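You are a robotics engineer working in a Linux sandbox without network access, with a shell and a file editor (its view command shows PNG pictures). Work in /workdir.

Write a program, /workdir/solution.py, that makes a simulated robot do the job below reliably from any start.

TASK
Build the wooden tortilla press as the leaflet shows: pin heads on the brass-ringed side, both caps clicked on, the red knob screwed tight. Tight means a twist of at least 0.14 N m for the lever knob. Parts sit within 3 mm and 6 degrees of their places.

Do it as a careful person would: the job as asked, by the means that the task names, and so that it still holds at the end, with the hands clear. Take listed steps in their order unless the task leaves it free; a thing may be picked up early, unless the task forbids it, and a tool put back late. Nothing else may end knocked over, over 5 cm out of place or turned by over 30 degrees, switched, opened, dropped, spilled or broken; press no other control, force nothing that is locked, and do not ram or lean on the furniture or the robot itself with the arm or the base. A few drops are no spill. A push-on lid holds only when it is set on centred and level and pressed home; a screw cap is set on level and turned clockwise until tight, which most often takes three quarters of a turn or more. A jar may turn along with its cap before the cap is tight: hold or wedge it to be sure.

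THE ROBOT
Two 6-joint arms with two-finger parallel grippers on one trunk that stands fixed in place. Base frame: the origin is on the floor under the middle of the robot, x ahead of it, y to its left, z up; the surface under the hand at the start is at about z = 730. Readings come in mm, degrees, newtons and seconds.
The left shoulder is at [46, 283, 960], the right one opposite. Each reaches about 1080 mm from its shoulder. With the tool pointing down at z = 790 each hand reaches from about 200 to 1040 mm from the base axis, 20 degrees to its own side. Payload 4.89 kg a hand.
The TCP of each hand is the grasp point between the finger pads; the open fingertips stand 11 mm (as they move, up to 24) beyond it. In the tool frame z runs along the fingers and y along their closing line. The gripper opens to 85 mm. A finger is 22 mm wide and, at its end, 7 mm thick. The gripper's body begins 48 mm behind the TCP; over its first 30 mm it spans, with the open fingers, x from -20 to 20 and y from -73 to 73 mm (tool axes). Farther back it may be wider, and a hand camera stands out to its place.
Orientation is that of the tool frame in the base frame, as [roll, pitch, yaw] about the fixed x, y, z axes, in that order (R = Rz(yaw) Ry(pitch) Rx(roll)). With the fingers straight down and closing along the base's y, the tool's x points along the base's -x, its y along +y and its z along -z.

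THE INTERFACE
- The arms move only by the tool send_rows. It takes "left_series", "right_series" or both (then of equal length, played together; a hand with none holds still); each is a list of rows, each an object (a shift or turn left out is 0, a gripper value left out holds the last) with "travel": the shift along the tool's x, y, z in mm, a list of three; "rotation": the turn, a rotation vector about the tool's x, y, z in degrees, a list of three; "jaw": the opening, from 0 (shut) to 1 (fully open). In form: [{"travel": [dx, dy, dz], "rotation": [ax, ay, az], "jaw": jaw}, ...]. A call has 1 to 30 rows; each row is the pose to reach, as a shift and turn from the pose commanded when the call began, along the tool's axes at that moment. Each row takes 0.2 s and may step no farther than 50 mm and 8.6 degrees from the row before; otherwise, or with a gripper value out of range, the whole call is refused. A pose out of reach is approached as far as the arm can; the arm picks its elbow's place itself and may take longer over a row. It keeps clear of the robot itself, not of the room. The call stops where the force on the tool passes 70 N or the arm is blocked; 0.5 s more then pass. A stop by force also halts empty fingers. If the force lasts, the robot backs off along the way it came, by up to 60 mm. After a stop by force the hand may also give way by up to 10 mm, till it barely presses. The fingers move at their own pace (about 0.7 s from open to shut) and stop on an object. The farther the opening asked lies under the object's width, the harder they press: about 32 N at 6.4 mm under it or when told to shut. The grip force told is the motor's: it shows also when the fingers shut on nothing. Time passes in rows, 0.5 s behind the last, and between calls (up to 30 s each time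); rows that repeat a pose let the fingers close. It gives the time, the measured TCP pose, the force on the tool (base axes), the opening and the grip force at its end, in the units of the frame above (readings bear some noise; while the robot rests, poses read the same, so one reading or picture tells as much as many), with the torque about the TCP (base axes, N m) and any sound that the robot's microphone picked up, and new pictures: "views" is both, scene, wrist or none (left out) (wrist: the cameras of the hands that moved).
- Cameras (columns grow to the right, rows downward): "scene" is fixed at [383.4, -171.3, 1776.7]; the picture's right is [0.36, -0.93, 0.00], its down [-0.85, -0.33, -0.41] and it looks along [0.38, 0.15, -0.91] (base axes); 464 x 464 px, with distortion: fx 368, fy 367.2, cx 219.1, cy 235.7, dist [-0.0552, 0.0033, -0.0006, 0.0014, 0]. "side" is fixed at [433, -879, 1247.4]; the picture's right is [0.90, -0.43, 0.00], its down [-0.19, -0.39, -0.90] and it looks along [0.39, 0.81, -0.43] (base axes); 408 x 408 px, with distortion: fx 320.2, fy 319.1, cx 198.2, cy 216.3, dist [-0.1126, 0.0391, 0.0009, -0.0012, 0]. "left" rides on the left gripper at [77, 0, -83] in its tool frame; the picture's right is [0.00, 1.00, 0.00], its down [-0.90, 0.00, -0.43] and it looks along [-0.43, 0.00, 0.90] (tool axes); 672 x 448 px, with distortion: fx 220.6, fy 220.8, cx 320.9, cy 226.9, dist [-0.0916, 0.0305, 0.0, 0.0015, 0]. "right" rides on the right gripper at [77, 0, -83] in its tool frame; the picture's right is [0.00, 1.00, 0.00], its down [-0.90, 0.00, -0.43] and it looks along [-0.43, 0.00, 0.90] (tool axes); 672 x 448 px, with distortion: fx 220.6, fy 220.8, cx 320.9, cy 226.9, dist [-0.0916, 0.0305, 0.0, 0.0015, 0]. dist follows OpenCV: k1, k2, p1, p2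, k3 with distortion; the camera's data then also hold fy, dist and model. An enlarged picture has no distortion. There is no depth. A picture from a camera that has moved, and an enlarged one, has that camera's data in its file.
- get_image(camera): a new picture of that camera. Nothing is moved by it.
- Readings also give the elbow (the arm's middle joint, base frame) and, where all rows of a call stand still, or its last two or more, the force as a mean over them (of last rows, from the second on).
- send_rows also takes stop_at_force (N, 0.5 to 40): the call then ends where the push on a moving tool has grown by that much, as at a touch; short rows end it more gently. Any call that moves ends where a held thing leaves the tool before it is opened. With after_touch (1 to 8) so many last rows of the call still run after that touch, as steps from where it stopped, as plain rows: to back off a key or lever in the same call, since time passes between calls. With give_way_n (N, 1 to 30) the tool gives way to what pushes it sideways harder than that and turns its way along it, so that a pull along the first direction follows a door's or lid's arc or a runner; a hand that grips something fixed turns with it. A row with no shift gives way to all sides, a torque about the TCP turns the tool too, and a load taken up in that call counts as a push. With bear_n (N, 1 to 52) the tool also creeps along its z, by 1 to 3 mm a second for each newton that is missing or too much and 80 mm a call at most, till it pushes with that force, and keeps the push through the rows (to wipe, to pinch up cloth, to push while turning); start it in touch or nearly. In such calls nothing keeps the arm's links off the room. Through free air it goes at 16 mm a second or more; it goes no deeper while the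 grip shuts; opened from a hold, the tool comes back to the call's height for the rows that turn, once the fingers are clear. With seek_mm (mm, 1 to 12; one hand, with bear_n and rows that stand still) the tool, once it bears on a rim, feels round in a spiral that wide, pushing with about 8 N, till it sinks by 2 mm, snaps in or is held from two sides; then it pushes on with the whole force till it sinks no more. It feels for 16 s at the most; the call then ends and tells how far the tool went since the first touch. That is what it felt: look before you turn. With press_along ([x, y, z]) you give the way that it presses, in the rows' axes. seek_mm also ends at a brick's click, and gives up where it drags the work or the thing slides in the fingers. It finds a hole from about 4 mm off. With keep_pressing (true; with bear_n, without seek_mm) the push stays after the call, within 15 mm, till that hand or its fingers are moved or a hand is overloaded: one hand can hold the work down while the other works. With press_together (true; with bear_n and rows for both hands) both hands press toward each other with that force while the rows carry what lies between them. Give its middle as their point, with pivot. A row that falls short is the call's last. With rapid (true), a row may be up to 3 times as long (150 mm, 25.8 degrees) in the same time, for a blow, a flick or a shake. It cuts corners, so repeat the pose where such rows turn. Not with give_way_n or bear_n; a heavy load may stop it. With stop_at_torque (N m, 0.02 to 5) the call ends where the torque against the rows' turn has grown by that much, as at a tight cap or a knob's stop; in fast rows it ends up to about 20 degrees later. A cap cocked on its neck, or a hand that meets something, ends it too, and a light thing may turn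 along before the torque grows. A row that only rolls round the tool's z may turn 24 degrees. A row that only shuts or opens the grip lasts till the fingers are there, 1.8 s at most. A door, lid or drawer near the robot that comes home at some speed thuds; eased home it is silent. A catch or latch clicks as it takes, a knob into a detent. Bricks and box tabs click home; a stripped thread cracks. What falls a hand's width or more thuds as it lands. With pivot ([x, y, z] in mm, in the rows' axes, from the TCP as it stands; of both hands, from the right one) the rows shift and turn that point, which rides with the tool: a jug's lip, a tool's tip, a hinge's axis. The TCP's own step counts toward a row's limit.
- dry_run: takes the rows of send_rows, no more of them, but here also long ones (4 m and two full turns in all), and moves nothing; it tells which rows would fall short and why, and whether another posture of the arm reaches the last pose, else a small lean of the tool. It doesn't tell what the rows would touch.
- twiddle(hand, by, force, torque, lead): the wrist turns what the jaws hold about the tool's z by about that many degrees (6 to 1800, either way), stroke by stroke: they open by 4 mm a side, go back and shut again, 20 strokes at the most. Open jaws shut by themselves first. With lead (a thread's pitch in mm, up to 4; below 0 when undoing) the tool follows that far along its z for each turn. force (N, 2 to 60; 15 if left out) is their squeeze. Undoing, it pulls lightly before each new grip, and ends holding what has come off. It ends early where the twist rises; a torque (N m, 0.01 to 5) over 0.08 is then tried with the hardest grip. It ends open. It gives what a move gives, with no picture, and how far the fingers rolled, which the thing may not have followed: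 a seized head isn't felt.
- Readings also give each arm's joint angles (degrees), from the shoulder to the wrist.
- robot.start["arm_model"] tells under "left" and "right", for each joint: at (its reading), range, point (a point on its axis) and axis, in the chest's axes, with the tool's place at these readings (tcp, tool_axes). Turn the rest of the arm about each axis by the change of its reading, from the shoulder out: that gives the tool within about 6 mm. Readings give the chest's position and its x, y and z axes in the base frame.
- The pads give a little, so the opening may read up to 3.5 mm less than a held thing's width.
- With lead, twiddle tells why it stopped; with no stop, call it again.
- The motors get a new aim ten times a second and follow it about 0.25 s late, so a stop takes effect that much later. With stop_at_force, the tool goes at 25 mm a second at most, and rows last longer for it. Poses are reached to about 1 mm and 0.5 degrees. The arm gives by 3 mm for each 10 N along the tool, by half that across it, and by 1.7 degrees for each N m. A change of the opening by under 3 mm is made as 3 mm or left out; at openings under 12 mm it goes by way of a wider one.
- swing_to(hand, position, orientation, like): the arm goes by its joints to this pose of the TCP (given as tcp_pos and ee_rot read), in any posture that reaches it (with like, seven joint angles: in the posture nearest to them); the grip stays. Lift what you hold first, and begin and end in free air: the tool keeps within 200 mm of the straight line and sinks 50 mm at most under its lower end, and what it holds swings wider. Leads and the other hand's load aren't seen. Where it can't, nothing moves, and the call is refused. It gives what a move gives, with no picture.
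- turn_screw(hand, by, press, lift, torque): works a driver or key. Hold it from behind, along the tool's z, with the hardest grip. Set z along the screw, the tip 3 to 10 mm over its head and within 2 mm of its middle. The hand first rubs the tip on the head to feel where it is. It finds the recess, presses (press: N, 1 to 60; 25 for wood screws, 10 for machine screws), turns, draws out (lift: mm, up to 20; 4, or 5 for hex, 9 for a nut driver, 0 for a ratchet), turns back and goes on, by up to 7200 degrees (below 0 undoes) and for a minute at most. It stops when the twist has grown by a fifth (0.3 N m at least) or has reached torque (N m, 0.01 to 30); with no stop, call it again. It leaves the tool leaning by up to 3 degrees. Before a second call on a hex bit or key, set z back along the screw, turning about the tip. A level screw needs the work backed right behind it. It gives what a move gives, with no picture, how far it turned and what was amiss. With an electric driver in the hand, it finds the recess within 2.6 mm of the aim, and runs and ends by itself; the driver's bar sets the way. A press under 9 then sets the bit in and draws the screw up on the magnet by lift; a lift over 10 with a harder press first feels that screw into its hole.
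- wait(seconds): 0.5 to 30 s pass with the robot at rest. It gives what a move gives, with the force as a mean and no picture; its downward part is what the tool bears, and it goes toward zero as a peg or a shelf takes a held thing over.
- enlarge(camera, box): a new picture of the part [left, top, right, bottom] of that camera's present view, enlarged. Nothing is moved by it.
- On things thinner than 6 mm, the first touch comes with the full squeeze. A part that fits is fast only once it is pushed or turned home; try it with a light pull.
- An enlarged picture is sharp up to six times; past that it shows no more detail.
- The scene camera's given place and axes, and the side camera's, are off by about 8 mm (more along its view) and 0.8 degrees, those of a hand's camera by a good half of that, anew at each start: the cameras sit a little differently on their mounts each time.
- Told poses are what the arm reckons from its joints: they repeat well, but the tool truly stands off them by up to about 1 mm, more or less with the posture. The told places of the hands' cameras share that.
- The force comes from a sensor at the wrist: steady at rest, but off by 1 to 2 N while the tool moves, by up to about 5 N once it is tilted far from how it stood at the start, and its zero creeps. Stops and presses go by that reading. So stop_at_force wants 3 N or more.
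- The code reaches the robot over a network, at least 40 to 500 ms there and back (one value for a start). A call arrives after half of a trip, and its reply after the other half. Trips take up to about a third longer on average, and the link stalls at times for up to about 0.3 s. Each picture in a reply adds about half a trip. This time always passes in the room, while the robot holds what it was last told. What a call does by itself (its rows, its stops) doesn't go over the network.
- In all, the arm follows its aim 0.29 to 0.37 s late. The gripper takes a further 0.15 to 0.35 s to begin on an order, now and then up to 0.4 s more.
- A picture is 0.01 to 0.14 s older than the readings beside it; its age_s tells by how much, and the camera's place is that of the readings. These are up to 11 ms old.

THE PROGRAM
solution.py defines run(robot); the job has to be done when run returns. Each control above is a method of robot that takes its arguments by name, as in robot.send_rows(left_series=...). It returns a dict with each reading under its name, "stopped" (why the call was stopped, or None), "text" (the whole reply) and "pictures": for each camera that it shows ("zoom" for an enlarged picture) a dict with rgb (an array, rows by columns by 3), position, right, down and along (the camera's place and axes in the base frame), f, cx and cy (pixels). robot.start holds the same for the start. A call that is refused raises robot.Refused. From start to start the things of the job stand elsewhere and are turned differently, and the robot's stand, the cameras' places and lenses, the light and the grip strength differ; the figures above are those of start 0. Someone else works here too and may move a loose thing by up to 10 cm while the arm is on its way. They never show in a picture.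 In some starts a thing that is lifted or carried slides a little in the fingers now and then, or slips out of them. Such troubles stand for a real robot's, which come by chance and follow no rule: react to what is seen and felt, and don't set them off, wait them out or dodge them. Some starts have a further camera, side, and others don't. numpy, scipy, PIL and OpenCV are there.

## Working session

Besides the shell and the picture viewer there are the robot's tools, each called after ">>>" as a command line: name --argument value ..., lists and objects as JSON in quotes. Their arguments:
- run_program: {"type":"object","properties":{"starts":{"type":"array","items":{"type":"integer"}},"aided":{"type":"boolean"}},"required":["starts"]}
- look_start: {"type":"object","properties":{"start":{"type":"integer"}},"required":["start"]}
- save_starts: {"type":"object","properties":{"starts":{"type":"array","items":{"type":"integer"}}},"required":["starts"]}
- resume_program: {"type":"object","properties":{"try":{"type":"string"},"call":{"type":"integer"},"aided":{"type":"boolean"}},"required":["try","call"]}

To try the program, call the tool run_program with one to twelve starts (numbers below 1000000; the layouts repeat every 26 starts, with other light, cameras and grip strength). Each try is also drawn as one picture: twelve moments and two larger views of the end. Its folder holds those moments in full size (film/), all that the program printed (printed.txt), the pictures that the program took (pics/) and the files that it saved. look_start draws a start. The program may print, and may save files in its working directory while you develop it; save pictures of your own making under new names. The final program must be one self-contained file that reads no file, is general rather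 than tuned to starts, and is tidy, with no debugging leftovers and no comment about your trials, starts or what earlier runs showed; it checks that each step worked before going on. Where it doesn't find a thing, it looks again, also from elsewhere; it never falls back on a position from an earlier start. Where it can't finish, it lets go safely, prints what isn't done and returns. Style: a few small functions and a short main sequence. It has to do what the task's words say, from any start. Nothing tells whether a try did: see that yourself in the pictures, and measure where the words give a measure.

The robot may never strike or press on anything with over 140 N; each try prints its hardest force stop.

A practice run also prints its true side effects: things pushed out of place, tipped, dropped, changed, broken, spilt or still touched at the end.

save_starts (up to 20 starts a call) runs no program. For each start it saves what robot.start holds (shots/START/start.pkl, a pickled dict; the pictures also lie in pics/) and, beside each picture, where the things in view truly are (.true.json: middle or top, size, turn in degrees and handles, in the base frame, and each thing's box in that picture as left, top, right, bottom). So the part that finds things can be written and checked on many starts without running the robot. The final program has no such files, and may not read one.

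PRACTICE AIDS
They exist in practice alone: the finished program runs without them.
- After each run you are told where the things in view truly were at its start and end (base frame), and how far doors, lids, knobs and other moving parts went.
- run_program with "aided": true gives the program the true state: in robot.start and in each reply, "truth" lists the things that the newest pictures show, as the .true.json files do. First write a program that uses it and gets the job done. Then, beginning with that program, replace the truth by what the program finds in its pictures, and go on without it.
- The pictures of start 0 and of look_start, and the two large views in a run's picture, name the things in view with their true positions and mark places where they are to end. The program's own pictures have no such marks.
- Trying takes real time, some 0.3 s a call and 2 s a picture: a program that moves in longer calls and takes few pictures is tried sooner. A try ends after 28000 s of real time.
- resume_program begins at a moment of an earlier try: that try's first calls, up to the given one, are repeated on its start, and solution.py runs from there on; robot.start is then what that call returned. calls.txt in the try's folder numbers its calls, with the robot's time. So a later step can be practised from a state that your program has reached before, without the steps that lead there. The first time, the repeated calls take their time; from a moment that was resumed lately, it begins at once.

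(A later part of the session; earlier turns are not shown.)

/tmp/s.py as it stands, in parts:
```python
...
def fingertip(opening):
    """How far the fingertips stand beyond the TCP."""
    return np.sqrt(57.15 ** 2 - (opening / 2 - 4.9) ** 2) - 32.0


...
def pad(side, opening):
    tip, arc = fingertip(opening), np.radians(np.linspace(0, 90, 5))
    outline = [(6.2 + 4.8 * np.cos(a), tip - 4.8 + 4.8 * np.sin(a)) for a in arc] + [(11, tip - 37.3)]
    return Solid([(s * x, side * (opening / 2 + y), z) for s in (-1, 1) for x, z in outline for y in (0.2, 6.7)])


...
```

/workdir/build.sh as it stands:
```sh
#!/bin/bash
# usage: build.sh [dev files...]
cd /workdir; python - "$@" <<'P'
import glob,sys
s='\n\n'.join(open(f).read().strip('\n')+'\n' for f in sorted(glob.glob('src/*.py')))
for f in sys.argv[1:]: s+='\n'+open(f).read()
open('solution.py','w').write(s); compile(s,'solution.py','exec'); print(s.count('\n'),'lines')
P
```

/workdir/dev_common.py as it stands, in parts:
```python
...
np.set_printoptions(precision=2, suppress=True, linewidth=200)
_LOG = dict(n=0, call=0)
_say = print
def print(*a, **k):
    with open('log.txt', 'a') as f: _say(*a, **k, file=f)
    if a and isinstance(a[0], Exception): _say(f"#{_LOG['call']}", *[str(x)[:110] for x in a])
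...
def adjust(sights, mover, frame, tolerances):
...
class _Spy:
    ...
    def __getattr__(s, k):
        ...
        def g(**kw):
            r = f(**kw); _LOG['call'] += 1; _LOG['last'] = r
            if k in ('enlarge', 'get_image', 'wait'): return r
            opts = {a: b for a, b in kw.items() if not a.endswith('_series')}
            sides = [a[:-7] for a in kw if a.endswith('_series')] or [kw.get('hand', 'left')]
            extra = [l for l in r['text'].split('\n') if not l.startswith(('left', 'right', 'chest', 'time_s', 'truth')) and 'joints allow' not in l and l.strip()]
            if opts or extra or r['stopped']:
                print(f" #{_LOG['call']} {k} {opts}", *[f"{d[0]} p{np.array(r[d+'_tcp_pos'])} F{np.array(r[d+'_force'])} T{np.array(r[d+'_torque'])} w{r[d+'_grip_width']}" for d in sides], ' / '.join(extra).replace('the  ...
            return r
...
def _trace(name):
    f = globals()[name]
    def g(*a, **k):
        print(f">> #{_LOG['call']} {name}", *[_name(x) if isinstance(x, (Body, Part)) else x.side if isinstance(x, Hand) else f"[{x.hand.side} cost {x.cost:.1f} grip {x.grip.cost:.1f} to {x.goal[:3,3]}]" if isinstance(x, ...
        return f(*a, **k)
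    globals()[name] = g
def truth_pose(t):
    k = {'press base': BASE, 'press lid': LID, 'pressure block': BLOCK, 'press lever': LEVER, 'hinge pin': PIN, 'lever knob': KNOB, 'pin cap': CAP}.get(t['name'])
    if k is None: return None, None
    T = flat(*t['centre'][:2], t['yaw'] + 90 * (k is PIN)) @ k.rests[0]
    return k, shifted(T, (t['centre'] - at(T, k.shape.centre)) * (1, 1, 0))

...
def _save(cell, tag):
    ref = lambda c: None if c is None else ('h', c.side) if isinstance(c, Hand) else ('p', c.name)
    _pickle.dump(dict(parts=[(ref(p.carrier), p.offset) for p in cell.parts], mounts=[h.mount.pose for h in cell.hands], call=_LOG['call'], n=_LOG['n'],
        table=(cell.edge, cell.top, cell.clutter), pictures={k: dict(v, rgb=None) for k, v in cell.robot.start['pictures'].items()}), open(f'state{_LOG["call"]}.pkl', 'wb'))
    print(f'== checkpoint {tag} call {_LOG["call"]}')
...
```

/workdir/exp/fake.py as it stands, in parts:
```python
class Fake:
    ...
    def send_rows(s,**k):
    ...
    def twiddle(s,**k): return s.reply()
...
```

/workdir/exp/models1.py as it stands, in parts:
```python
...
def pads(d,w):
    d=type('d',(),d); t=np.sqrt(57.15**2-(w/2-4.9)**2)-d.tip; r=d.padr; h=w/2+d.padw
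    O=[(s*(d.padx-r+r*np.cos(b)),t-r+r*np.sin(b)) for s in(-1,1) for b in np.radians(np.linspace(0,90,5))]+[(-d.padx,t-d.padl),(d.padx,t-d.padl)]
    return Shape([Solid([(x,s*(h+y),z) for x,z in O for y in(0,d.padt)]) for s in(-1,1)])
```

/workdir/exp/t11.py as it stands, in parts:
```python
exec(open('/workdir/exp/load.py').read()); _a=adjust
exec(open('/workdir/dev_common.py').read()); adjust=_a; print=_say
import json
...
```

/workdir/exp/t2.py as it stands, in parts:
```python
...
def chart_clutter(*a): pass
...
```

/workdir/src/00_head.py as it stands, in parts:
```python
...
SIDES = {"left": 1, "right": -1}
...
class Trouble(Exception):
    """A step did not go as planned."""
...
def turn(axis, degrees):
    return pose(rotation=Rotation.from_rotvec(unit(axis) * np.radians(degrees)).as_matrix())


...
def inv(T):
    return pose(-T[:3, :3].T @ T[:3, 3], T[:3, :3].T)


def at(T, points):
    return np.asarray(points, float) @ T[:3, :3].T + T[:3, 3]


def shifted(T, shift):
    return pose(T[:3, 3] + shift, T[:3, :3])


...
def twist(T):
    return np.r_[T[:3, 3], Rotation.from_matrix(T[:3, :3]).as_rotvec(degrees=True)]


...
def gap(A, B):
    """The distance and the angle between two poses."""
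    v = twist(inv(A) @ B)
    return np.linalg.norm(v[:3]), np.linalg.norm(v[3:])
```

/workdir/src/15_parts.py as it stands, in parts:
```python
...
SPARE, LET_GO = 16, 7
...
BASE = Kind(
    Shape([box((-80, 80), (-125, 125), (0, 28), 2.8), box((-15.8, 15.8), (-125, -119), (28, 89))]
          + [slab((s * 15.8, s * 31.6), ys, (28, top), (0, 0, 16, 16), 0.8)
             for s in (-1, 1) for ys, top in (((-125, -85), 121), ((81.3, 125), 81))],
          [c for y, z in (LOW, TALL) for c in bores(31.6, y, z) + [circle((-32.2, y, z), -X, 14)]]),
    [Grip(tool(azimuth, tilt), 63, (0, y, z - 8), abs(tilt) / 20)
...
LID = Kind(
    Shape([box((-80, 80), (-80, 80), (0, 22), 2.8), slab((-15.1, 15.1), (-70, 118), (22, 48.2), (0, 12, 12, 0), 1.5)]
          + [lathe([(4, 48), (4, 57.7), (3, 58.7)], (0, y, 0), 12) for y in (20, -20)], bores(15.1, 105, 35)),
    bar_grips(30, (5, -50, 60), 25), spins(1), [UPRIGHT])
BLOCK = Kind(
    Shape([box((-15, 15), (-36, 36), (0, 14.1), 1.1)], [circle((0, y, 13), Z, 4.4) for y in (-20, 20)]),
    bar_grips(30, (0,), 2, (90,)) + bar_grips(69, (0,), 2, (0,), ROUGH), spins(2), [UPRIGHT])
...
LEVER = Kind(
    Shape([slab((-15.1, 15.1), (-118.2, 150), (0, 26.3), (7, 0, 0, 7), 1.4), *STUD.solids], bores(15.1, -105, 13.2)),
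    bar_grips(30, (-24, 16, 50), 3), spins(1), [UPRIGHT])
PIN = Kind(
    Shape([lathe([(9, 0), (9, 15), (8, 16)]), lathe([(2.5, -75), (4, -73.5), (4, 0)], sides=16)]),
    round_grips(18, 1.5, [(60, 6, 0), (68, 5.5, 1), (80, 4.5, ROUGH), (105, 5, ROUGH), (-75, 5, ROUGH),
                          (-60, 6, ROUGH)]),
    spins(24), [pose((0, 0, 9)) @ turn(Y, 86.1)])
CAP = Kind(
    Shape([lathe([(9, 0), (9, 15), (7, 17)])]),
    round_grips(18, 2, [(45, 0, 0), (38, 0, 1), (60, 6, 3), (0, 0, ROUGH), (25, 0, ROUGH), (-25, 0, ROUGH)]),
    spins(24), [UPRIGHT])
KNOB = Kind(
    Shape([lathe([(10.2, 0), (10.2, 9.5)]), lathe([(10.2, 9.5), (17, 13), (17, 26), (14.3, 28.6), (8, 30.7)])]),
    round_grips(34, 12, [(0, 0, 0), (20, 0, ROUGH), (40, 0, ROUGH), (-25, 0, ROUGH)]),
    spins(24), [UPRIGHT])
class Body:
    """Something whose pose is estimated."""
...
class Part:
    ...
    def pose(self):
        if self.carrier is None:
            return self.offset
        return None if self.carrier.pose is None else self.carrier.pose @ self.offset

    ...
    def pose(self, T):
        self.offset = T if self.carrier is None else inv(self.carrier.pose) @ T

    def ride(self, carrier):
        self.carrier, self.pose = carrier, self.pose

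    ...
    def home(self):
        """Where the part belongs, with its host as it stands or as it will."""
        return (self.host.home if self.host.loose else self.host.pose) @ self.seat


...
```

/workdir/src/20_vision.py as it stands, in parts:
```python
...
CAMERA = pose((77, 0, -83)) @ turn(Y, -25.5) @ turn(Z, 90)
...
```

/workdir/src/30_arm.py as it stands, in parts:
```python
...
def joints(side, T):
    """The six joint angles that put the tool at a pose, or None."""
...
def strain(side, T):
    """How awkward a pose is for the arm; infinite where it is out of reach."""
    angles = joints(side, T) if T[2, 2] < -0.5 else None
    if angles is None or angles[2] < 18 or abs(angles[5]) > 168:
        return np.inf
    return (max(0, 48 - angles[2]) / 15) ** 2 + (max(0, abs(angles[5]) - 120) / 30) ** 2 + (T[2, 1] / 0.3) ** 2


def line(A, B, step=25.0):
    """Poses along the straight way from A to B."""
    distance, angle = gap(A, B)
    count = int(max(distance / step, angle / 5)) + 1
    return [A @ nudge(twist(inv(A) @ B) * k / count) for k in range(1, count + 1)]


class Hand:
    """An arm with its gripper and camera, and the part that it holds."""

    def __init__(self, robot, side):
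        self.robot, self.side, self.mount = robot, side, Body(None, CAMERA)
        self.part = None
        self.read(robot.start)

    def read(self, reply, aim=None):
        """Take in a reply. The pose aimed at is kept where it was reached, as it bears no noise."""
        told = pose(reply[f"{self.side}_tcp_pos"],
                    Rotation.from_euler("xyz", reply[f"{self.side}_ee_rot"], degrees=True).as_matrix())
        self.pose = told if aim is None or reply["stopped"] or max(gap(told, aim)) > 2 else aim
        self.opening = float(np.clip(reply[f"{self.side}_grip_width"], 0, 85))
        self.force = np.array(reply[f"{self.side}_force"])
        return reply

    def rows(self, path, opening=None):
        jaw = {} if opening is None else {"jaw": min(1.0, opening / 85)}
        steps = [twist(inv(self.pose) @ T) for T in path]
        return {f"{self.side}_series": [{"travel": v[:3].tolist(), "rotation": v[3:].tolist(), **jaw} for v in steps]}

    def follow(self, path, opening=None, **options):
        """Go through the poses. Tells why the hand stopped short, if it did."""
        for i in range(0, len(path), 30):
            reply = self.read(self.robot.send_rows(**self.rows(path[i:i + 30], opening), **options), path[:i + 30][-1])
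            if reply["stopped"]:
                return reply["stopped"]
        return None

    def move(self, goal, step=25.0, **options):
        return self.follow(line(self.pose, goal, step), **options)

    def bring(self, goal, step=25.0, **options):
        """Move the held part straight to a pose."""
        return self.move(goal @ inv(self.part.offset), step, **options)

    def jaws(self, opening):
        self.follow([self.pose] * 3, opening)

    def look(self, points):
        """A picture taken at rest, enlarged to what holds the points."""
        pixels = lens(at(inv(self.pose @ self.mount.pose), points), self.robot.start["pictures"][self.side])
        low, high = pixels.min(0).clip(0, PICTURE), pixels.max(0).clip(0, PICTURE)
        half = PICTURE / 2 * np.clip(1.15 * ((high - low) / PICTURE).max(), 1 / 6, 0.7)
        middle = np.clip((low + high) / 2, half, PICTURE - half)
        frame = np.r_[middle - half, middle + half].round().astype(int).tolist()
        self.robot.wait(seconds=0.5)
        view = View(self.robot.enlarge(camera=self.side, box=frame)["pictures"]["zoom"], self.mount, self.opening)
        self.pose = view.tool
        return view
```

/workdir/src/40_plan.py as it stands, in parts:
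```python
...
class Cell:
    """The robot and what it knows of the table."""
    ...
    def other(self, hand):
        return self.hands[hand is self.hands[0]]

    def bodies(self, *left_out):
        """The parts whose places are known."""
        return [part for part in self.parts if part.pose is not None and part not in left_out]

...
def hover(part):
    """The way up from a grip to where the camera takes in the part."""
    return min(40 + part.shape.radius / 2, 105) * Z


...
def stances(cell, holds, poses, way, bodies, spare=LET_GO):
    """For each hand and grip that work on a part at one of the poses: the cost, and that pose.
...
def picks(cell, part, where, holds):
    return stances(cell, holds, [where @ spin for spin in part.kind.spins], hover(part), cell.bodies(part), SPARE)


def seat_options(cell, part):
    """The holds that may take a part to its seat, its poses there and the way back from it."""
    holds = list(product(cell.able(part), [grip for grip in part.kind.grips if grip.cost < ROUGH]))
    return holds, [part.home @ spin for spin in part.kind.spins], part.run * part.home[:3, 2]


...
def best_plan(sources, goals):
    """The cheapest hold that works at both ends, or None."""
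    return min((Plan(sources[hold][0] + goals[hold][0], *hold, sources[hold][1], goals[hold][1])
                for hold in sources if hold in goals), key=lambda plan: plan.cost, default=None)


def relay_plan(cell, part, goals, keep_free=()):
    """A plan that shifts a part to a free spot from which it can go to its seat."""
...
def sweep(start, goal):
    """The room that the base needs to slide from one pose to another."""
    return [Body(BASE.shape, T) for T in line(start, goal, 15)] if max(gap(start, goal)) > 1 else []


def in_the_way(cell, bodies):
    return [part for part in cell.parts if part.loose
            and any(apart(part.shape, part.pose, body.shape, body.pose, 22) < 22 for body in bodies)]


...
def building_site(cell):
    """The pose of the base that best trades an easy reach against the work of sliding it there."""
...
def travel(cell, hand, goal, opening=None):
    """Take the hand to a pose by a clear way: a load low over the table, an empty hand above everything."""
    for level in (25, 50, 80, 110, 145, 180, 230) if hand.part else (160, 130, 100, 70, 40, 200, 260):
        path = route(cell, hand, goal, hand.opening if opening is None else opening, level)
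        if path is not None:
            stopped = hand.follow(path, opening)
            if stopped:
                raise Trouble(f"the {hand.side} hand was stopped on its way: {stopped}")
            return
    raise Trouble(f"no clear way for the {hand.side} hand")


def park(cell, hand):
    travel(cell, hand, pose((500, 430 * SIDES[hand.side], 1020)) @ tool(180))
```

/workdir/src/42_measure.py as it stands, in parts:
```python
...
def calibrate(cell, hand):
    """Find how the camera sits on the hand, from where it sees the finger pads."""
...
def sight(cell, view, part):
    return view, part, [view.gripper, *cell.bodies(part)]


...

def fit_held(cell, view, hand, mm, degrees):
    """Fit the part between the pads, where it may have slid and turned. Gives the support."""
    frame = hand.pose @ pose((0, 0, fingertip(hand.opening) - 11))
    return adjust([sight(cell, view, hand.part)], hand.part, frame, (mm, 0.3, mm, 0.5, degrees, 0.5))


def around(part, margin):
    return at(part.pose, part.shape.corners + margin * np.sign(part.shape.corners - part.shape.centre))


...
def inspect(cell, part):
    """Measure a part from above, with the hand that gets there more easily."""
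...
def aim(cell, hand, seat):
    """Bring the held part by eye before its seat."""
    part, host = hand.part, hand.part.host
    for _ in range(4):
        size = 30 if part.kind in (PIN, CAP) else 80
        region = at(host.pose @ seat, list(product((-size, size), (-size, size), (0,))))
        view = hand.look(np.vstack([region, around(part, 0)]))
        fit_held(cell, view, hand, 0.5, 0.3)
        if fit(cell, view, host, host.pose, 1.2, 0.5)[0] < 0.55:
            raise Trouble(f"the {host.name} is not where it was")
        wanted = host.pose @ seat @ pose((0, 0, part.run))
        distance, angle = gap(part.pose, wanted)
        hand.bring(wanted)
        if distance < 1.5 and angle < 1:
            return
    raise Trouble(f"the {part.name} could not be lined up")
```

```bash
cd /workdir && ls runs/016_start1 | head -80 | tr '\n' ' '; grep -n -i -E "left the|held|heard" runs/016_start1/printed.txt runs/016_start1/log.txt 2>/dev/null | cut -c1-420 | head -40; head -5 runs/016_start1/calls.txt | cut -c1-300
```

```text
calls.txt film film.png o001.png o002.png o003.png o004.png o005.png o006.png o007.png o008.png o009.png o010.png o011.png o012.png o013.png o014.png o015.png o016.png o017.png o018.png o019.png o020.png o021.png o022.png o023.png o024.png o025.png o026.png o027.png o028.png o029.png o030.png o031.png o032.png o033.png o034.png o035.png o036.png o037.png o038.png pics printed.txt solution.py state121.pkl state142.pkl state159.pkl state195.pkl state211.pkl state234.pkl state244.pkl state62.pkl state78.pkl state94.pkl runs/016_start1/printed.txt:33:   held lid true-believed [ 1.8 -1.3 -0.8]
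runs/016_start1/printed.txt:46:   held lid pin true-believed [-0.5  1.  -0.3]
runs/016_start1/printed.txt:49:   held lid pin true-believed [-0.5  0.7 -0.5]
runs/016_start1/printed.txt:59: #103 send_rows {} r p[ 817.6 -298.2  812.9] F[ 0.1  0.5 -0.2] T[-0.03  0.01  0.04] w0.0 stopped in row 27 (right hand): the held thing left the tool; the commanded pose is now the measured one
runs/016_start1/printed.txt:60:the right hand was stopped on its way: stopped in row 27 (right hand): the held thing left the tool; the commanded pose is now the measured one
runs/016_start1/printed.txt:72:   held lid cap true-believed [-0.7 -0.3 -1.3]
runs/016_start1/printed.txt:75:   held lid cap true-believed [-0.  -1.1 -1.1]
runs/016_start1/printed.txt:81: #138 send_rows {'stop_at_force': 30} r p[ 833.  -233.2  803. ] F[-0.3 -1.7 -0.7] T[-0.02  0.    0.01] w17.6 l p[ 882.7 -116.5  806.5] F[ 0.4  3.2 -0.1] T[-0.17  0.03  0.  ] w0.0 heard: snap / stopped in row 18 (right hand): touch
runs/016_start1/printed.txt:90:   held block true-believed [ 0.4 -0.1 -3.2]
runs/016_start1/printed.txt:93:   held block true-believed [ 0.5 -0.4 -2. ]
runs/016_start1/printed.txt:116:   held lever true-believed [ 0.7 -0.8  0.1]
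runs/016_start1/printed.txt:131:   held lever pin true-believed [ 0.2  0.  -0.2]
runs/016_start1/printed.txt:134:   held lever pin true-believed [ 0.  -0.2  0.2]
runs/016_start1/printed.txt:145:   held lever cap true-believed [ 0.  -0.2 -0.4]
runs/016_start1/printed.txt:151: #230 send_rows {'stop_at_force': 30} r p[ 645.9 -134.   842.3] F[-0.2 -1.  -0.9] T[-0.06 -0.02  0.03] w17.6 l p[703.4 -22.5 847.7] F[2.  2.  0.5] T[-0.1   0.17 -0.04] w0.0 heard: snap / stopped in row 16 (right hand): touch
runs/016_start1/printed.txt:160:   held knob true-believed [ 0.2 -0.2  0.6]
runs/016_start1/printed.txt:166: #246 twiddle {'hand': 'right', 'by': 720, 'force': 15, 'torque': 0.2, 'lead': 1.0} r p[ 886.3 -193.   889.5] F[-0.2  0.3  0.5] T[-0.02 -0.04  0.02] w0.0 heard: thud / fingers rolled: 180.0 / strokes: 2 / stopped: the grip shut on nothing
runs/016_start1/printed.txt:167:   held knob true-believed [ -72.6 -203.  -123.2]
runs/016_start1/printed.txt:170:   held knob true-believed [ -72.6 -203.  -123.2]
runs/016_start1/printed.txt:173:   held knob true-believed [ -72.6 -203.  -123.2]
runs/016_start1/printed.txt:176:   held knob true-believed [ -72.6 -203.  -123.2]
1 3.0 s send_rows
2 5.2 s send_rows
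3 5.3 s enlarge
4 7.6 s send_rows
5 7.7 s enlarge
```

```bash
cd /workdir && cp -r src src_v1 && python - <<'P'
import re
s=open('src/30_arm.py').read()
a=s.index('class Hand:')
s=s[:a]+'''class Hand:
    """An arm with its gripper and camera, the part that it holds and the spot where it took that part."""

    def __init__(self, robot, side):
        self.robot, self.side, self.mount = robot, side, Body(None, CAMERA)
        self.part = self.spot = None
        self.read(robot.start)

    def read(self, reply, aim=None):
        """Take in a reply. The pose aimed at is kept where it was reached, as it bears no noise."""
        told = pose(reply[f"{self.side}_tcp_pos"],
                    Rotation.from_euler("xyz", reply[f"{self.side}_ee_rot"], degrees=True).as_matrix())
        self.pose = told if aim is None or reply["stopped"] or max(gap(told, aim)) > 2 else aim
        self.opening = float(np.clip(reply[f"{self.side}_grip_width"], 0, 85))
        return reply

    def leave(self, carrier=None):
        """Hand the held part over to another carrier, or to none."""
        part, self.part = self.part, None
        part.ride(carrier)
        return part

    def rows(self, path, opening=None):
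        jaw = {} if opening is None else {"jaw": min(1.0, opening / 85)}
        steps = [twist(inv(self.pose) @ T) for T in path]
        return {f"{self.side}_series": [{"travel": v[:3].tolist(), "rotation": v[3:].tolist(), **jaw} for v in steps]}

    def follow(self, path, opening=None, **options):
        """Go through the poses. Tells whether a touch that was asked for ended the way."""
        for i in range(0, len(path), 30):
            reply = self.read(self.robot.send_rows(**self.rows(path[i:i + 30], opening), **options), path[:i + 30][-1])
            if self.part and (self.opening < 8 or "left the tool" in reply["text"]):
                raise Trouble(f"the {self.leave().name} slipped out of the fingers")
            if reply["stopped"] and "stop_at_force" not in options:
                raise Trouble(f"the {self.side} hand was {reply['stopped']}")
            if reply["stopped"]:
                return True
        return False

    def move(self, goal, step=25.0, **options):
        return self.follow(line(self.pose, goal, step), **options)

    def bring(self, goal, step=25.0, **options):
        """Move the held part straight to a pose."""
        return self.move(goal @ inv(self.part.offset), step, **options)

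    def roll(self, angle, **options):
        """Turn about the tool's axis until the last joint stands at an angle, clockwise being positive."""
        needed = angle + SIDES[self.side] * joints(self.side, self.pose)[5]
        self.follow([self.pose @ turn(Z, a) for a in np.linspace(0, needed, 18)[1:]], **options)

    def jaws(self, opening):
        self.follow([self.pose] * 3, opening)

'''+s[s.index('    def look(self'):]
open('src/30_arm.py','w').write(s)

s=open('src/40_plan.py').read()
s=s.replace('''            stopped = hand.follow(path, opening)
            if stopped:
                raise Trouble(f"the {hand.side} hand was stopped on its way: {stopped}")
            return
''','''            hand.follow(path, opening)
            return
''')
open('src/40_plan.py','w').write(s)

s=open('src/42_measure.py').read()
a=s.index('def fit_held'); b=s.index('def around')
s=s[:a]+'''def fit_held(cell, view, hand):
    """Fit the part between the pads. It counts as having slid only where that suits the picture much better."""
    part, start = hand.part, hand.part.pose
    frame, fits = hand.pose @ pose((0, 0, fingertip(hand.opening) - 11)), []
    for mm, degrees, doubt in ((0.5, 0.3, 0.0), (3, 3, 0.1)):
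        part.pose = start
        support = adjust([sight(cell, view, part)], part, frame, (mm, 0.3, mm, 0.5, degrees, 0.5))
        fits.append((support - doubt, part.pose))
    part.pose = max(fits, key=first)[1]


'''+s[b:]
s=s.replace("fit_held(cell, view, hand, 0.5, 0.3)","fit_held(cell, view, hand)").replace("[0] < 0.55:","[0] < 0.35:")
open('src/42_measure.py','w').write(s)
P
cat > src/70_job.py <<'P'
# ---------------------------------------------------------------- handling

SEARCH = [(0, 0)] + [(r * np.cos(a), r * np.sin(a)) for r in (1.3, 2.6) for a in np.radians((0, 180, 90, 270))]
TIGHT = 0.2


def take(cell, plan, part):
    """Grip a part after a second look. Tells whether it did: the part may lie otherwise than planned."""
    hand, grip = plan.hand, plan.grip
    park(cell, cell.other(hand))
    part.pose = plan.source
    travel(cell, hand, shifted(part.pose @ grip.pose, hover(part)), grip.width + SPARE)
    measure(cell, hand, part)
    if max(gap(plan.source, part.pose)) > 15:
        return False
    goal = part.pose @ grip.pose
    hand.move(shifted(goal, hover(part)))
    if hand.move(goal, 5, stop_at_force=8):
        raise Trouble(f"something is in the way at the {part.name}")
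    hand.jaws(0)
    if abs(hand.opening - grip.width) > 4:
        raise Trouble(f"the fingers missed the {part.name}")
    hand.part, hand.spot, part.carrier, part.offset = part, part.pose, hand, inv(grip.pose)
    return True


def release(hand, way, carrier=None):
    """Leave the held part to its new carrier, and draw back along the way."""
    hand.leave(carrier)
    hand.jaws(hand.opening + LET_GO)
    hand.move(shifted(hand.pose, way))


def set_down(cell, hand, spot):
    part = hand.part
    travel(cell, hand, shifted(spot, 20 * Z) @ inv(part.offset))
    hand.bring(shifted(spot, -0.5 * Z), 2.5, stop_at_force=6)
    part.pose = spot
    release(hand, hover(part))


def shift(cell, part, plan):
    if take(cell, plan, part):
        set_down(cell, plan.hand, plan.goal)


def fetch(cell, part):
    """Bring a part before its seat and line it up. Gives the hand and the seat, turned as that hand holds it."""
    goals = stances(cell, *seat_options(cell, part), cell.bodies(part))
    for _ in range(4):
        plan = best_plan(picks(cell, part, part.pose, goals), goals)
        if plan is None:
            shift(cell, part, relay_plan(cell, part, goals))
        elif take(cell, plan, part):
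            seat = inv(part.host.pose) @ plan.goal
            travel(cell, plan.hand, plan.goal @ pose((0, 0, part.run)) @ plan.grip.pose)
            aim(cell, plan.hand, seat)
            return plan.hand, seat
    raise Trouble(f"the {part.name} could not be fetched")


def push_in(hand, goal, force, beyond, slack=2.0):
    """Push the held part to within the slack of a pose; where it is blocked, try again a little to each side.
    Tells whether it met something there."""
    part = hand.part
    for x, y in SEARCH:
        hand.bring(goal @ pose((x, y, (inv(goal) @ part.pose)[2, 3])))
        met = hand.bring(goal @ pose((x, y, -beyond)), 2, stop_at_force=force)
        short = (inv(goal) @ part.pose)[2, 3]
        if short < slack:
            return met
        hand.bring(goal @ pose((x, y, short + 3)))
    back_out(hand, goal, "does not go in")


def back_out(hand, goal, why):
    hand.bring(goal @ pose((0, 0, hand.part.run)), 8)
    raise Trouble(f"the {hand.part.name} {why}")


def slide_base(cell):
    """Slide the base to where the hands can do all the fitting, after clearing its way."""
    base, start, site = cell.base, cell.base.pose, building_site(cell)
    room = sweep(start, site)
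    for part in in_the_way(cell, room):
        base.pose = site
        goals = stances(cell, *seat_options(cell, part), [])
        base.pose = start
        shift(cell, part, relay_plan(cell, part, goals, room))
    holds = list(product(cell.hands, BASE.grips))
    plan = room and best_plan(picks(cell, base, start, holds), picks(cell, base, site, holds))
    if plan and take(cell, plan, base):
        plan.hand.bring(site, 8, stop_at_force=20)
        release(plan.hand, hover(base))


def take_stock(cell):
    """Find the base and the loose parts, and get the base ready."""
    chart_clutter(cell, survey(cell, [part for part in cell.parts if part.carrier is None]))
    slide_base(cell)
    inspect(cell, cell.base)


# ---------------------------------------------------------------- the leaflet's steps

def lay_on(cell, part):
    hand, seat = fetch(cell, part)
    goal = part.host.pose @ seat
    if not push_in(hand, goal, 14, 9):
        back_out(hand, goal, "finds nothing to rest on")
    part.pose = goal
    release(hand, hover(part), part.host)
    measure(cell, hand, part)


def push_pin(cell, pin):
    hand, seat = fetch(cell, pin)
    goal = cell.base.pose @ seat
    push_in(hand, goal, 5, 1.5)
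    pin.pose = goal
    release(hand, 40 * goal[:3, 2], cell.base)
    measure(cell, hand, cell.base)


def back_pin(cell, hand, pin):
    """Set the shut fingertips against the head of a pin."""
    grip = min((pin.home @ spin @ PIN.grips[0].pose for spin in PIN.spins), key=lambda T: strain(hand.side, T))
    outward, corners = pin.home[:3, 2], (pad(1, 0).corners * (1, 0, 1)) @ grip[:3, :3].T
    touch = pose(at(pin.home, (0, 0, 16)) - corners[(corners @ outward).argmin()], grip[:3, :3])
    travel(cell, hand, shifted(touch, 15 * outward), 0)
    hand.move(shifted(touch, -2 * outward), 1, stop_at_force=3)


def click_cap(cell, cap):
    hand, seat = fetch(cell, cap)
    goal, helper = cell.base.pose @ seat, cell.other(hand)
    back_pin(cell, helper, cell.parts[cell.parts.index(cap) - 1])
    push_in(hand, goal @ pose((0, 0, 2)), 6, 1)
    steps = np.linspace(0.8, 20, 25)[:, None] * goal[:3, 2]
    reply = cell.robot.send_rows(**hand.rows([shifted(hand.pose, -step) for step in steps]),
                                 **helper.rows([shifted(helper.pose, step) for step in steps]), stop_at_force=30)
    hand.read(reply), helper.read(reply)
    helper.move(shifted(helper.pose, -20 * goal[:3, 2]))
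    if "snap" not in reply["text"]:
        back_out(hand, goal, "did not click on")
    cap.pose = goal
    release(hand, 40 * goal[:3, 2], cell.base)
    measure(cell, hand, cell.base)


def start_knob(cell, knob):
    """Set the knob on its stud and give it a first turn under a light push."""
    hand, seat = fetch(cell, knob)
    hand.roll(-160)
    goal = pose(at(knob.host.pose, seat[:3, 3]), knob.pose[:3, :3])
    push_in(hand, goal, 5, 0, 6)
    hand.roll(160, bear_n=6)
    release(hand, hover(knob), knob.host)


def tighten(cell, knob):
    """Screw the knob down until it is tight, with the lever held straight in its fork."""
    options = picks(cell, knob, knob.pose, [(hand, KNOB.grips[0]) for hand in cell.hands])
    plan, lever = best_plan(options, options), knob.host
    if plan is None or not take(cell, plan, knob):
        raise Trouble("the knob is out of reach")
    hand, place = plan.hand, at(lever.home @ knob.seat, plan.grip.pose[:3, 3] + Z)
    hand.leave(lever)
    for _ in range(8):
        hand.move(pose(place, hand.pose[:3, :3]), 2, stop_at_force=8)
        text = hand.read(cell.robot.twiddle(hand=hand.side, by=720, force=15, torque=TIGHT, lead=1.0))["text"]
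        if "shut on nothing" in text:
            knob.ride(None)
            raise Trouble("the knob fell off")
        if "torque asked" in text:
            hand.move(shifted(hand.pose, hover(knob)))
            knob.pose = knob.home
            return measure(cell, hand, knob)
    raise Trouble("the knob does not get tight")


STEPS = {LID: lay_on, BLOCK: lay_on, LEVER: lay_on, PIN: push_pin, CAP: click_cap, KNOB: start_knob}


def build(cell):
    take_stock(cell)
    for part in cell.parts:
        if part.loose:
            STEPS[part.kind](cell, part)
    tighten(cell, cell.parts[-1])


def let_go(cell):
    """Put back what is held, and take the hands clear of the work."""
    for hand in sorted(cell.hands, key=lambda hand: hand.part is not None):
        if hand.part:
            set_down(cell, hand, hand.spot)
        hand.jaws(hand.opening + LET_GO)
        hand.move(shifted(hand.pose, 40 * Z))
        park(cell, hand)


def run(robot):
    cell = Cell(robot)
    for hand in cell.hands:
        calibrate(cell, hand)
    for _ in range(6):
        try:
            build(cell)
            break
        except Trouble as trouble:
            print(trouble)
            let_go(cell)
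    let_go(cell)
P
cat > exp/m3.py <<'P'
for _n in ('take','shift','aim','slide_base','take_stock','let_go','back_pin','inspect','set_down'): _trace(_n)
_survey=survey
def survey(cell,wanted):
    _LOG['on']=False
    try:
        if cell.edge: _save(cell,'survey')
        return _survey(cell,wanted)
    finally:
        _LOG['on']=True
        print('   found:',*[f"{p.name} {'-' if p.pose is None else _off(p)};" for p in wanted])
def _step(f):
    def g(cell,part):
        _save(cell,f.__name__+' '+part.name); f(cell,part)
    return g
for _k in STEPS: STEPS[_k]=_step(STEPS[_k])
tighten=_step(tighten)
def _true(p):
    T=[t for t in _LOG['truth'] if truth_pose(t)[0] is p.kind]
    c=at(p.pose,p.shape.centre)
    return min(T,key=lambda t:np.linalg.norm(c-t['centre'])) if T else None
def _off(p):
    t=_true(p)
    return '?' if t is None else f"{(t['centre']-at(p.pose,p.shape.centre)).round(1)} t{t['tilt']}"
_fit_held=fit_held
def fit_held(cell,view,hand):
    a=_off(hand.part); _fit_held(cell,view,hand); print('   held',hand.part.name,'true-believed',a,'->',_off(hand.part))
_measure=measure
def measure(cell,hand,part):
    try: _measure(cell,hand,part)
    finally: print('   measured',part.name,'true-believed',_off(part),*(['off seat',twist(inv(part.home)@part.pose)] if part.carrier else []))
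_run=run
def run(robot):
    try: _run(_Spy(robot))
    finally:
        _say('calls',_LOG['call'],'t',_LOG['last']['time_s'])
P
python - <<'P'
s=open('/workdir/dev_common.py').read()
s=s.replace("_LOG = dict(n=0, call=0)","_LOG = dict(n=0, call=0, truth=[])")
s=s.replace("            if k in ('enlarge', 'get_image', 'wait'): return r\n","""            if r.get('truth') and k in ('enlarge', 'get_image'):
                new = r['truth']; _LOG['truth'] = new + [t for t in _LOG['truth'] if not any(n['name'] == t['name'] and (t['name'] not in ('hinge pin', 'pin cap') or np.linalg.norm(np.subtract(n['centre'], t['centre'])) < 10) for n in new)][:20]
            if k in ('enlarge', 'get_image', 'wait'): return r
""")
open('/workdir/dev_common.py','w').write(s)
P
./build.sh dev_common.py exp/m3.py; cat exp/load.py
```

```text
1364 lines
import glob,pickle,sys,time
for f in sorted(glob.glob('/workdir/src/*.py')): exec(compile(open(f).read(),f,'exec'))
np.set_printoptions(precision=2, suppress=True, linewidth=160)
from mont import mont
from PIL import Image
```

>>> run_program --starts '[0,1,2,3,4,5]' --aided true

```text
start 0: the program ran to its end; ended at 765 s after 296 calls; force stops 0; side effects: none; picture: runs/018_start0/film.png
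truly, at the start (base frame, mm): press base middle [831.0, -42.0, 790.0], turned -94.0 degrees; press lid middle [900.0, 192.0, 759.0], turned 139.0 degrees; pressure block middle [863.0, -262.0, 737.0], turned 148.0 degrees; press lever middle [873.0, -376.0, 749.0], turned -82.0 degrees; hinge pin middle [662.0, 221.0, 737.0], turned 7.0 degrees; hinge pin middle [709.0, 185.0, 737.0], turned 14.0 degrees; lever knob middle [789.0, -217.0, 745.0], turned -44.0 degrees; pin cap middle [743.0, 105.0, 738.0], turned 86.0 degrees; pin cap middle [713.0, -165.0, 738.0], turned 142.0 degrees
truly, at the end (base frame, mm): press base middle [715.0, -48.0, 790.0], turned -107.0 degrees; press lid middle [733.0, -54.0, 787.0], turned -107.0 degrees; pressure block middle [715.0, -48.0, 813.0], turned 72.0 degrees; press lever middle [730.0, -53.0, 839.0], turned -107.0 degrees; hinge pin middle [816.0, -77.0, 792.0], turned -17.0 degrees; hinge pin middle [616.0, -14.0, 832.0], turned -17.0 degrees; lever knob middle [841.0, -86.0, 862.0], turned 120.0 degrees; pin cap middle [803.0, -118.0, 792.0], turned -17.0 degrees; pin cap middle [603.0, -55.0, 832.0], turned -17.0 degrees; domino box middle [400.0, -730.0, 775.0], turned 4.0 degrees
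#123 the fingers missed the lid cap
calls 296 t 765.2

start 1: the program crashed; ended at 215 s after 89 calls; force stops 0; side effects: none; picture: runs/018_start1/film.png
truly, at the start (base frame, mm): press base middle [904.0, -103.0, 790.0], turned -95.0 degrees; press lid middle [916.0, 192.0, 759.0], turned -180.0 degrees; pressure block middle [822.0, -273.0, 737.0], turned 91.0 degrees; press lever middle [972.0, -360.0, 749.0], turned -178.0 degrees; hinge pin middle [707.0, 124.0, 737.0], turned 12.0 degrees; hinge pin middle [803.0, 198.0, 737.0], turned 16.0 degrees; lever knob middle [705.0, -390.0, 745.0], turned 111.0 degrees; pin cap middle [780.0, -326.0, 738.0], turned -159.0 degrees; pin cap middle [872.0, -360.0, 738.0], turned -158.0 degrees
truly, at the end (base frame, mm): press base middle [763.0, -72.0, 790.0], turned -118.0 degrees; press lid middle [1002.0, 170.0, 759.0], turned -177.0 degrees; pressure block middle [822.0, -273.0, 737.0], turned 91.0 degrees; press lever middle [972.0, -360.0, 749.0], turned -178.0 degrees; hinge pin middle [707.0, 124.0, 737.0], turned 12.0 degrees; hinge pin middle [803.0, 198.0, 737.0], turned 16.0 degrees; lever knob middle [705.0, -390.0, 745.0], turned 111.0 degrees; pin cap middle [780.0, -326.0, 738.0], turned -159.0 degrees; pin cap middle [872.0, -360.0, 738.0], turned -158.0 degrees; rubber seal middle [1050.0, 310.0, 734.0], turned 0.0 degrees; check valve leaflet middle [1305.0, 21.0, 863.0], turned 180.0 degrees; domino box middle [450.0, -780.0, 775.0], turned 4.0 degrees
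#48 the fingers missed the lid
#80 no clear way for the left hand
calls 89 t 215.0
Traceback (most recent call last):
  File "solution.py", line 1242, in run
    build(cell)
    ~~~~~^^^^^^
  File "solution.py", line 1222, in build
    STEPS[part.kind](cell, part)
    ~~~~~~~~~~~~~~~~^^^^^^^^^^^^
  File "solution.py", line 1342, in g
    _save(cell,f.__name__+' '+part.name); f(cell,part)
                                          ~^^^^^^^^^^^
  File "solution.py", line 1140, in lay_on
    hand, seat = fetch(cell, part)
                 ~~~~~^^^^^^^^^^^^
  File "solution.py", line 1086, in fetch
    shift(cell, part, relay_plan(cell, part, goals))
    ~~~~~^^^^^^^^^^^^^^^^^^^^^^^^^^^^^^^^^^^^^^^^^^^
  File "solution.py", line 1303, in g
    return f(*a, **k)
  File "solution.py", line 1077, in shift
    set_down(cell, plan.hand, plan.goal)
    ~~~~~~~~^^^^^^^^^^^^^^^^^^^^^^^^^^^^
  File "solution.py", line 1303, in g
    return f(*a, **k)
  File "solution.py", line 1069, in set_down
    travel(cell, hand, shifted(spot, 20 * Z) @ inv(part.offset))
    ~~~~~~^^^^^^^^^^^^^^^^^^^^^^^^^^^^^^^^^^^^^^^^^^^^^^^^^^^^^^
  File "solution.py", line 799, in travel
    raise Trouble(f"no clear way for the {hand.side} hand")
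<run_path>.Trouble: no clear way for the left hand

During handling of the above exception, another exception occurred:

Traceback (most recent call last):
  File "solution.py", line 1362, in run
    try: _run(_Spy(robot))
         ~~~~^^^^^^^^^^^^^
  File "solution.py", line 1246, in run
    let_go(cell)
    ~~~~~~^^^^^^
  File "solution.py", line 1303, in g
    return f(*a, **k)
  File "solution.py", line 1233, in let_go
    park(cell, hand)
    ~~~~^^^^^^^^^^^^
  File "solution.py", line 803, in park
    travel(cell, hand, pose((500, 430 * SIDES[hand.side], 1020)) @ tool(180))
    ~~~~~~^^^^^^^^^^^^^^^^^^^^^^^^^^^^^^^^^^^^^^^^^^^^^^^^^^^^^^^^^^^^^^^^^^^
  File "solution.py", line 799, in travel
    raise Trouble(f"no clear way for the {hand.side} hand")
<run_path>.Trouble: no clear way for the left hand

start 2: the program ran to its end; ended at 1117 s after 539 calls; force stops 0; side effects: none; picture: runs/018_start2/film.png
truly, at the start (base frame, mm): press base middle [833.0, -83.0, 790.0], turned 72.0 degrees; press lid middle [931.0, 176.0, 759.0], turned 7.0 degrees; pressure block middle [715.0, -316.0, 737.0], turned 143.0 degrees; press lever middle [823.0, -471.0, 749.0], turned -77.0 degrees; hinge pin middle [710.0, 98.0, 737.0], turned 8.0 degrees; hinge pin middle [794.0, 220.0, 737.0], turned 37.0 degrees; lever knob middle [885.0, -309.0, 745.0], turned 32.0 degrees; pin cap middle [945.0, -262.0, 738.0], turned 25.0 degrees; pin cap middle [1001.0, -316.0, 738.0], turned -98.0 degrees
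truly, at the end (base frame, mm): press base middle [833.0, -86.0, 790.0], turned 95.0 degrees; press lid middle [815.0, -87.0, 787.0], turned 95.0 degrees; pressure block middle [719.0, -317.0, 737.0], turned 143.0 degrees; press lever middle [823.0, -471.0, 749.0], turned -77.0 degrees; hinge pin middle [710.0, 98.0, 737.0], turned 8.0 degrees; hinge pin middle [729.0, -98.0, 792.0], turned -175.0 degrees; lever knob middle [885.0, -309.0, 745.0], turned 32.0 degrees; pin cap middle [725.0, -55.0, 793.0], turned -175.0 degrees; pin cap middle [1001.0, -316.0, 738.0], turned -98.0 degrees; domino box middle [450.0, -730.0, 775.0], turned 4.0 degrees
#146 the lid cap did not click on
#210 the lid cap did not click on
#320 the block does not go in
#392 the block does not go in
#457 the block does not go in
#523 the block does not go in
calls 539 t 1117.3

start 3: the program ran to its end; ended at 747 s after 237 calls; force stops 0; side effects: none; picture: runs/018_start3/film.png
truly, at the start (base frame, mm): press base middle [766.0, -176.0, 790.0], turned -86.0 degrees; press lid middle [882.0, 83.0, 759.0], turned -96.0 degrees; pressure block middle [993.0, -160.0, 737.0], turned 118.0 degrees; press lever middle [870.0, -473.0, 749.0], turned 102.0 degrees; hinge pin middle [646.0, 164.0, 737.0], turned 22.0 degrees; hinge pin middle [699.0, 138.0, 737.0], turned 8.0 degrees; lever knob middle [881.0, -304.0, 745.0], turned 5.0 degrees; pin cap middle [724.0, -9.0, 738.0], turned -33.0 degrees; pin cap middle [697.0, -403.0, 738.0], turned 137.0 degrees
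truly, at the end (base frame, mm): press base middle [729.0, -179.0, 790.0], turned -85.0 degrees; press lid middle [748.0, -177.0, 787.0], turned -85.0 degrees; pressure block middle [730.0, -179.0, 813.0], turned 94.0 degrees; press lever middle [746.0, -178.0, 839.0], turned -85.0 degrees; hinge pin middle [834.0, -168.0, 792.0], turned 5.0 degrees; hinge pin middle [625.0, -185.0, 832.0], turned 5.0 degrees; lever knob middle [861.0, -168.0, 862.0], turned 135.0 degrees; pin cap middle [628.0, -228.0, 832.0], turned 5.0 degrees; pin cap middle [838.0, -211.0, 792.0], turned -175.0 degrees; domino box middle [400.0, -780.0, 775.0], turned 4.0 degrees
calls 237 t 746.3

start 4: the program ran to its end; ended at 395 s after 159 calls; force stops 0; side effects: none; picture: runs/018_start4/film.png
truly, at the start (base frame, mm): press base middle [826.0, -52.0, 790.0], turned 79.0 degrees; press lid middle [971.0, 153.0, 759.0], turned -92.0 degrees; pressure block middle [721.0, -402.0, 737.0], turned -102.0 degrees; press lever middle [1004.0, -157.0, 749.0], turned 179.0 degrees; hinge pin middle [713.0, 132.0, 737.0], turned -7.0 degrees; hinge pin middle [829.0, 247.0, 737.0], turned 23.0 degrees; lever knob middle [826.0, -293.0, 745.0], turned 34.0 degrees; pin cap middle [780.0, -199.0, 738.0], turned -164.0 degrees; pin cap middle [956.0, -228.0, 738.0], turned 30.0 degrees; domino box middle [450.0, -730.0, 775.0], turned 4.0 degrees
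truly, at the end (base frame, mm): press base middle [826.0, -52.0, 790.0], turned 79.0 degrees; press lid middle [971.0, 153.0, 759.0], turned -92.0 degrees; pressure block middle [721.0, -402.0, 737.0], turned -102.0 degrees; press lever middle [1004.0, -157.0, 749.0], turned 179.0 degrees; hinge pin middle [713.0, 132.0, 737.0], turned -7.0 degrees; hinge pin middle [829.0, 247.0, 737.0], turned 23.0 degrees; lever knob middle [826.0, -293.0, 745.0], turned 34.0 degrees; pin cap middle [780.0, -199.0, 738.0], turned -164.0 degrees; pin cap middle [956.0, -228.0, 738.0], turned 30.0 degrees; domino box middle [450.0, -730.0, 775.0], turned 4.0 degrees
#32 no grip on the lid is in reach
#55 no grip on the lid is in reach
#78 no grip on the lid is in reach
#101 no grip on the lid is in reach
#124 no grip on the lid is in reach
#147 no grip on the lid is in reach
calls 159 t 394.6

start 5: the program ran to its end; ended at 706 s after 262 calls; force stops 0; side effects: none; picture: runs/018_start5/film.png
truly, at the start (base frame, mm): press base middle [863.0, -110.0, 790.0], turned -96.0 degrees; press lid middle [873.0, 201.0, 759.0], turned -177.0 degrees; pressure block middle [654.0, -103.0, 737.0], turned -14.0 degrees; press lever middle [815.0, -518.0, 749.0], turned -104.0 degrees; hinge pin middle [660.0, 52.0, 737.0], turned 13.0 degrees; hinge pin middle [682.0, 160.0, 737.0], turned -17.0 degrees; lever knob middle [912.0, -298.0, 745.0], turned 153.0 degrees; pin cap middle [892.0, -247.0, 738.0], turned 85.0 degrees; pin cap middle [1018.0, -250.0, 738.0], turned -97.0 degrees
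truly, at the end (base frame, mm): press base middle [722.0, -142.0, 790.0], turned -85.0 degrees; press lid middle [741.0, -140.0, 787.0], turned -85.0 degrees; pressure block middle [722.0, -142.0, 813.0], turned 95.0 degrees; press lever middle [739.0, -140.0, 839.0], turned -85.0 degrees; hinge pin middle [618.0, -148.0, 832.0], turned 5.0 degrees; hinge pin middle [826.0, -132.0, 792.0], turned 5.0 degrees; lever knob middle [854.0, -129.0, 862.0], turned 4.0 degrees; pin cap middle [830.0, -175.0, 792.0], turned -175.0 degrees; pin cap middle [621.0, -191.0, 833.0], turned -175.0 degrees; domino box middle [400.0, -780.0, 775.0], turned 4.0 degrees
calls 262 t 706.1
```

```bash
cd /workdir && cut -c1-260 runs/018_start1/log.txt | tail -42; echo ======; cut -c1-260 runs/018_start4/log.txt | head -12
```

```text
>> #14 take_stock 
   found: base [ 2.  -1.2 -0.3] t0; lid [ 3.3 -0.4 -0.3] t0; lid pin [ 0.8 -0.4  0. ] t94; lid cap [ 1.2 -0.2 -0.5] t0; block [ 0.8 -1.3 -0.1] t0; lever [ 3.2  0.1 -0.1] t0; lever pin [ 6.2 -2.6  0. ] t94; lever cap [ 1.7 -0.2 -0.5] t0; knob [ 1.8  0.4 -0.3] t
>> #28 slide_base 
>> #28 take  [right cost 0.0 grip 0.0 to [762.03 -71.83 729.82]] base
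   fit o001 f406 base sup 0.90 [ 0.71  0.57  0.27 -0.01  0.01 -0.16]
   fit o001 f406 base sup 0.68 [-0.67 -0.58  0.35  0.01 -0.   -0.14]
   measured base true-believed [ 1.4 -0.4 -0.6] t0
 #33 send_rows {'stop_at_force': 8} r p[798.8 -95.  843.6] F[-0.1 -0.2  0.1] T[0.04 0.   0.01] w79.2 
 #35 send_rows {'stop_at_force': 20} r p[671.6 -22.8 843.6] F[ 1.5 -2.   4. ] T[-0.62  0.36  0.07] w63.2 
>> #37 inspect  base
   fit o002 f333 base sup 0.82 [ 0.36 -2.48 -0.46 -0.02 -0.01 -0.06]
   fit o002 f333 base sup 0.60 [-0.69  1.49 -0.25 -0.    0.    0.16]
   measured base true-believed [ 0.9  0.  -1. ] t0
== checkpoint lay_on lid call 40
>> #40 take  [left cost 1.8 grip 0.0 to [762.29 -72.21 758.46]] lid
   fit o003 f376 lid sup 0.99 [-3.17  0.31  0.21 -0.01 -0.    0.07]
   measured lid true-believed [ 0.1 -0.1 -0.5] t0
 #47 send_rows {'stop_at_force': 8} l p[916.4 206.8 779.1] F[ 0.1 -0.1 -0.9] T[0.01 0.01 0.01] w46.4 
the fingers missed the lid
>> #48 let_go 
>> #55 take_stock 
== checkpoint survey call 55
   found: base [ 1.3  0.  -0.5] t0; lid [ 3.1 -1.  -0.2] t0; lid pin [ 4.4 -0.6 -0. ] t94; lid cap [ 0.5 -1.1 -0.5] t0; block [ 0.8 -1.5 -0.1] t0; lever [ 2.7  0.1 -0.1] t0; lever pin [ 1.6 -0.7  0. ] t94; lever cap [ 0.6 -0.3 -0.5] t0; knob [ 2.1  1.3 -0.3] t
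>> #69 slide_base 
>> #69 inspect  base
   fit o004 f332 base sup 0.90 [-0.17  1.    0.06 -0.02 -0.01 -0.22]
   fit o004 f332 base sup 0.61 [ 0.02 -1.14  0.2   0.01 -0.01 -0.24]
   measured base true-believed [ 0.4  0.4 -0.6] t0
== checkpoint lay_on lid call 72
>> #72 shift  lid [left cost 15.3 grip 7.4 to [930. 175. 730.]]
>> #72 take  [left cost 15.3 grip 7.4 to [930. 175. 730.]] lid
   fit o005 f415 lid sup 0.96 [-3.22  1.02  0.24 -0.01  0.   -0.04]
   measured lid true-believed [-0.1 -0.  -0.4] t0
 #79 send_rows {'stop_at_force': 8} l p[992.3 237.3 783.1] F[ 0.4  0.1 -0.2] T[-0.01  0.07  0.02] w46.4 
>> #80 set_down  left 
no clear way for the left hand
>> #80 let_go 
>> #83 set_down  left 
 #85 send_rows {'stop_at_force': 6} l p[992.1 237.6 800.2] F[ 0.2 -1.  -4.5] T[0.23 0.17 0.05] w30.1 stopped in row 4 (left hand): touch
======
>> #14 take_stock 
   found: base [ 1.3  0.3 -0.7] t0; lid [ 0.5 -0.4 -0.4] t0; lid pin [ 0.6 -0.2  0.1] t94; lid cap [ 1.5 -0.5 -0.5] t0; block [ 0.3 -0.  -0.1] t0; lever [0.5 0.1 0.1] t0; lever pin [-0.6 -0.1  0. ] t94; lever cap [ 1.4  0.4 -0.5] t0; knob [ 1.8  1.  -0.3] t0;
>> #28 slide_base 
>> #28 inspect  base
   fit o001 f310 base sup 0.99 [ 0.2   0.38 -0.23  0.   -0.01  0.04]
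   fit o001 f310 base sup 0.77 [-0.27 -0.54 -0.28  0.   -0.    0.04]
   measured base true-believed [ 1.6  0.  -0.5] t0
== checkpoint lay_on lid call 32
no grip on the lid is in reach
>> #32 let_go 
>> #38 take_stock 
== checkpoint survey call 38
```

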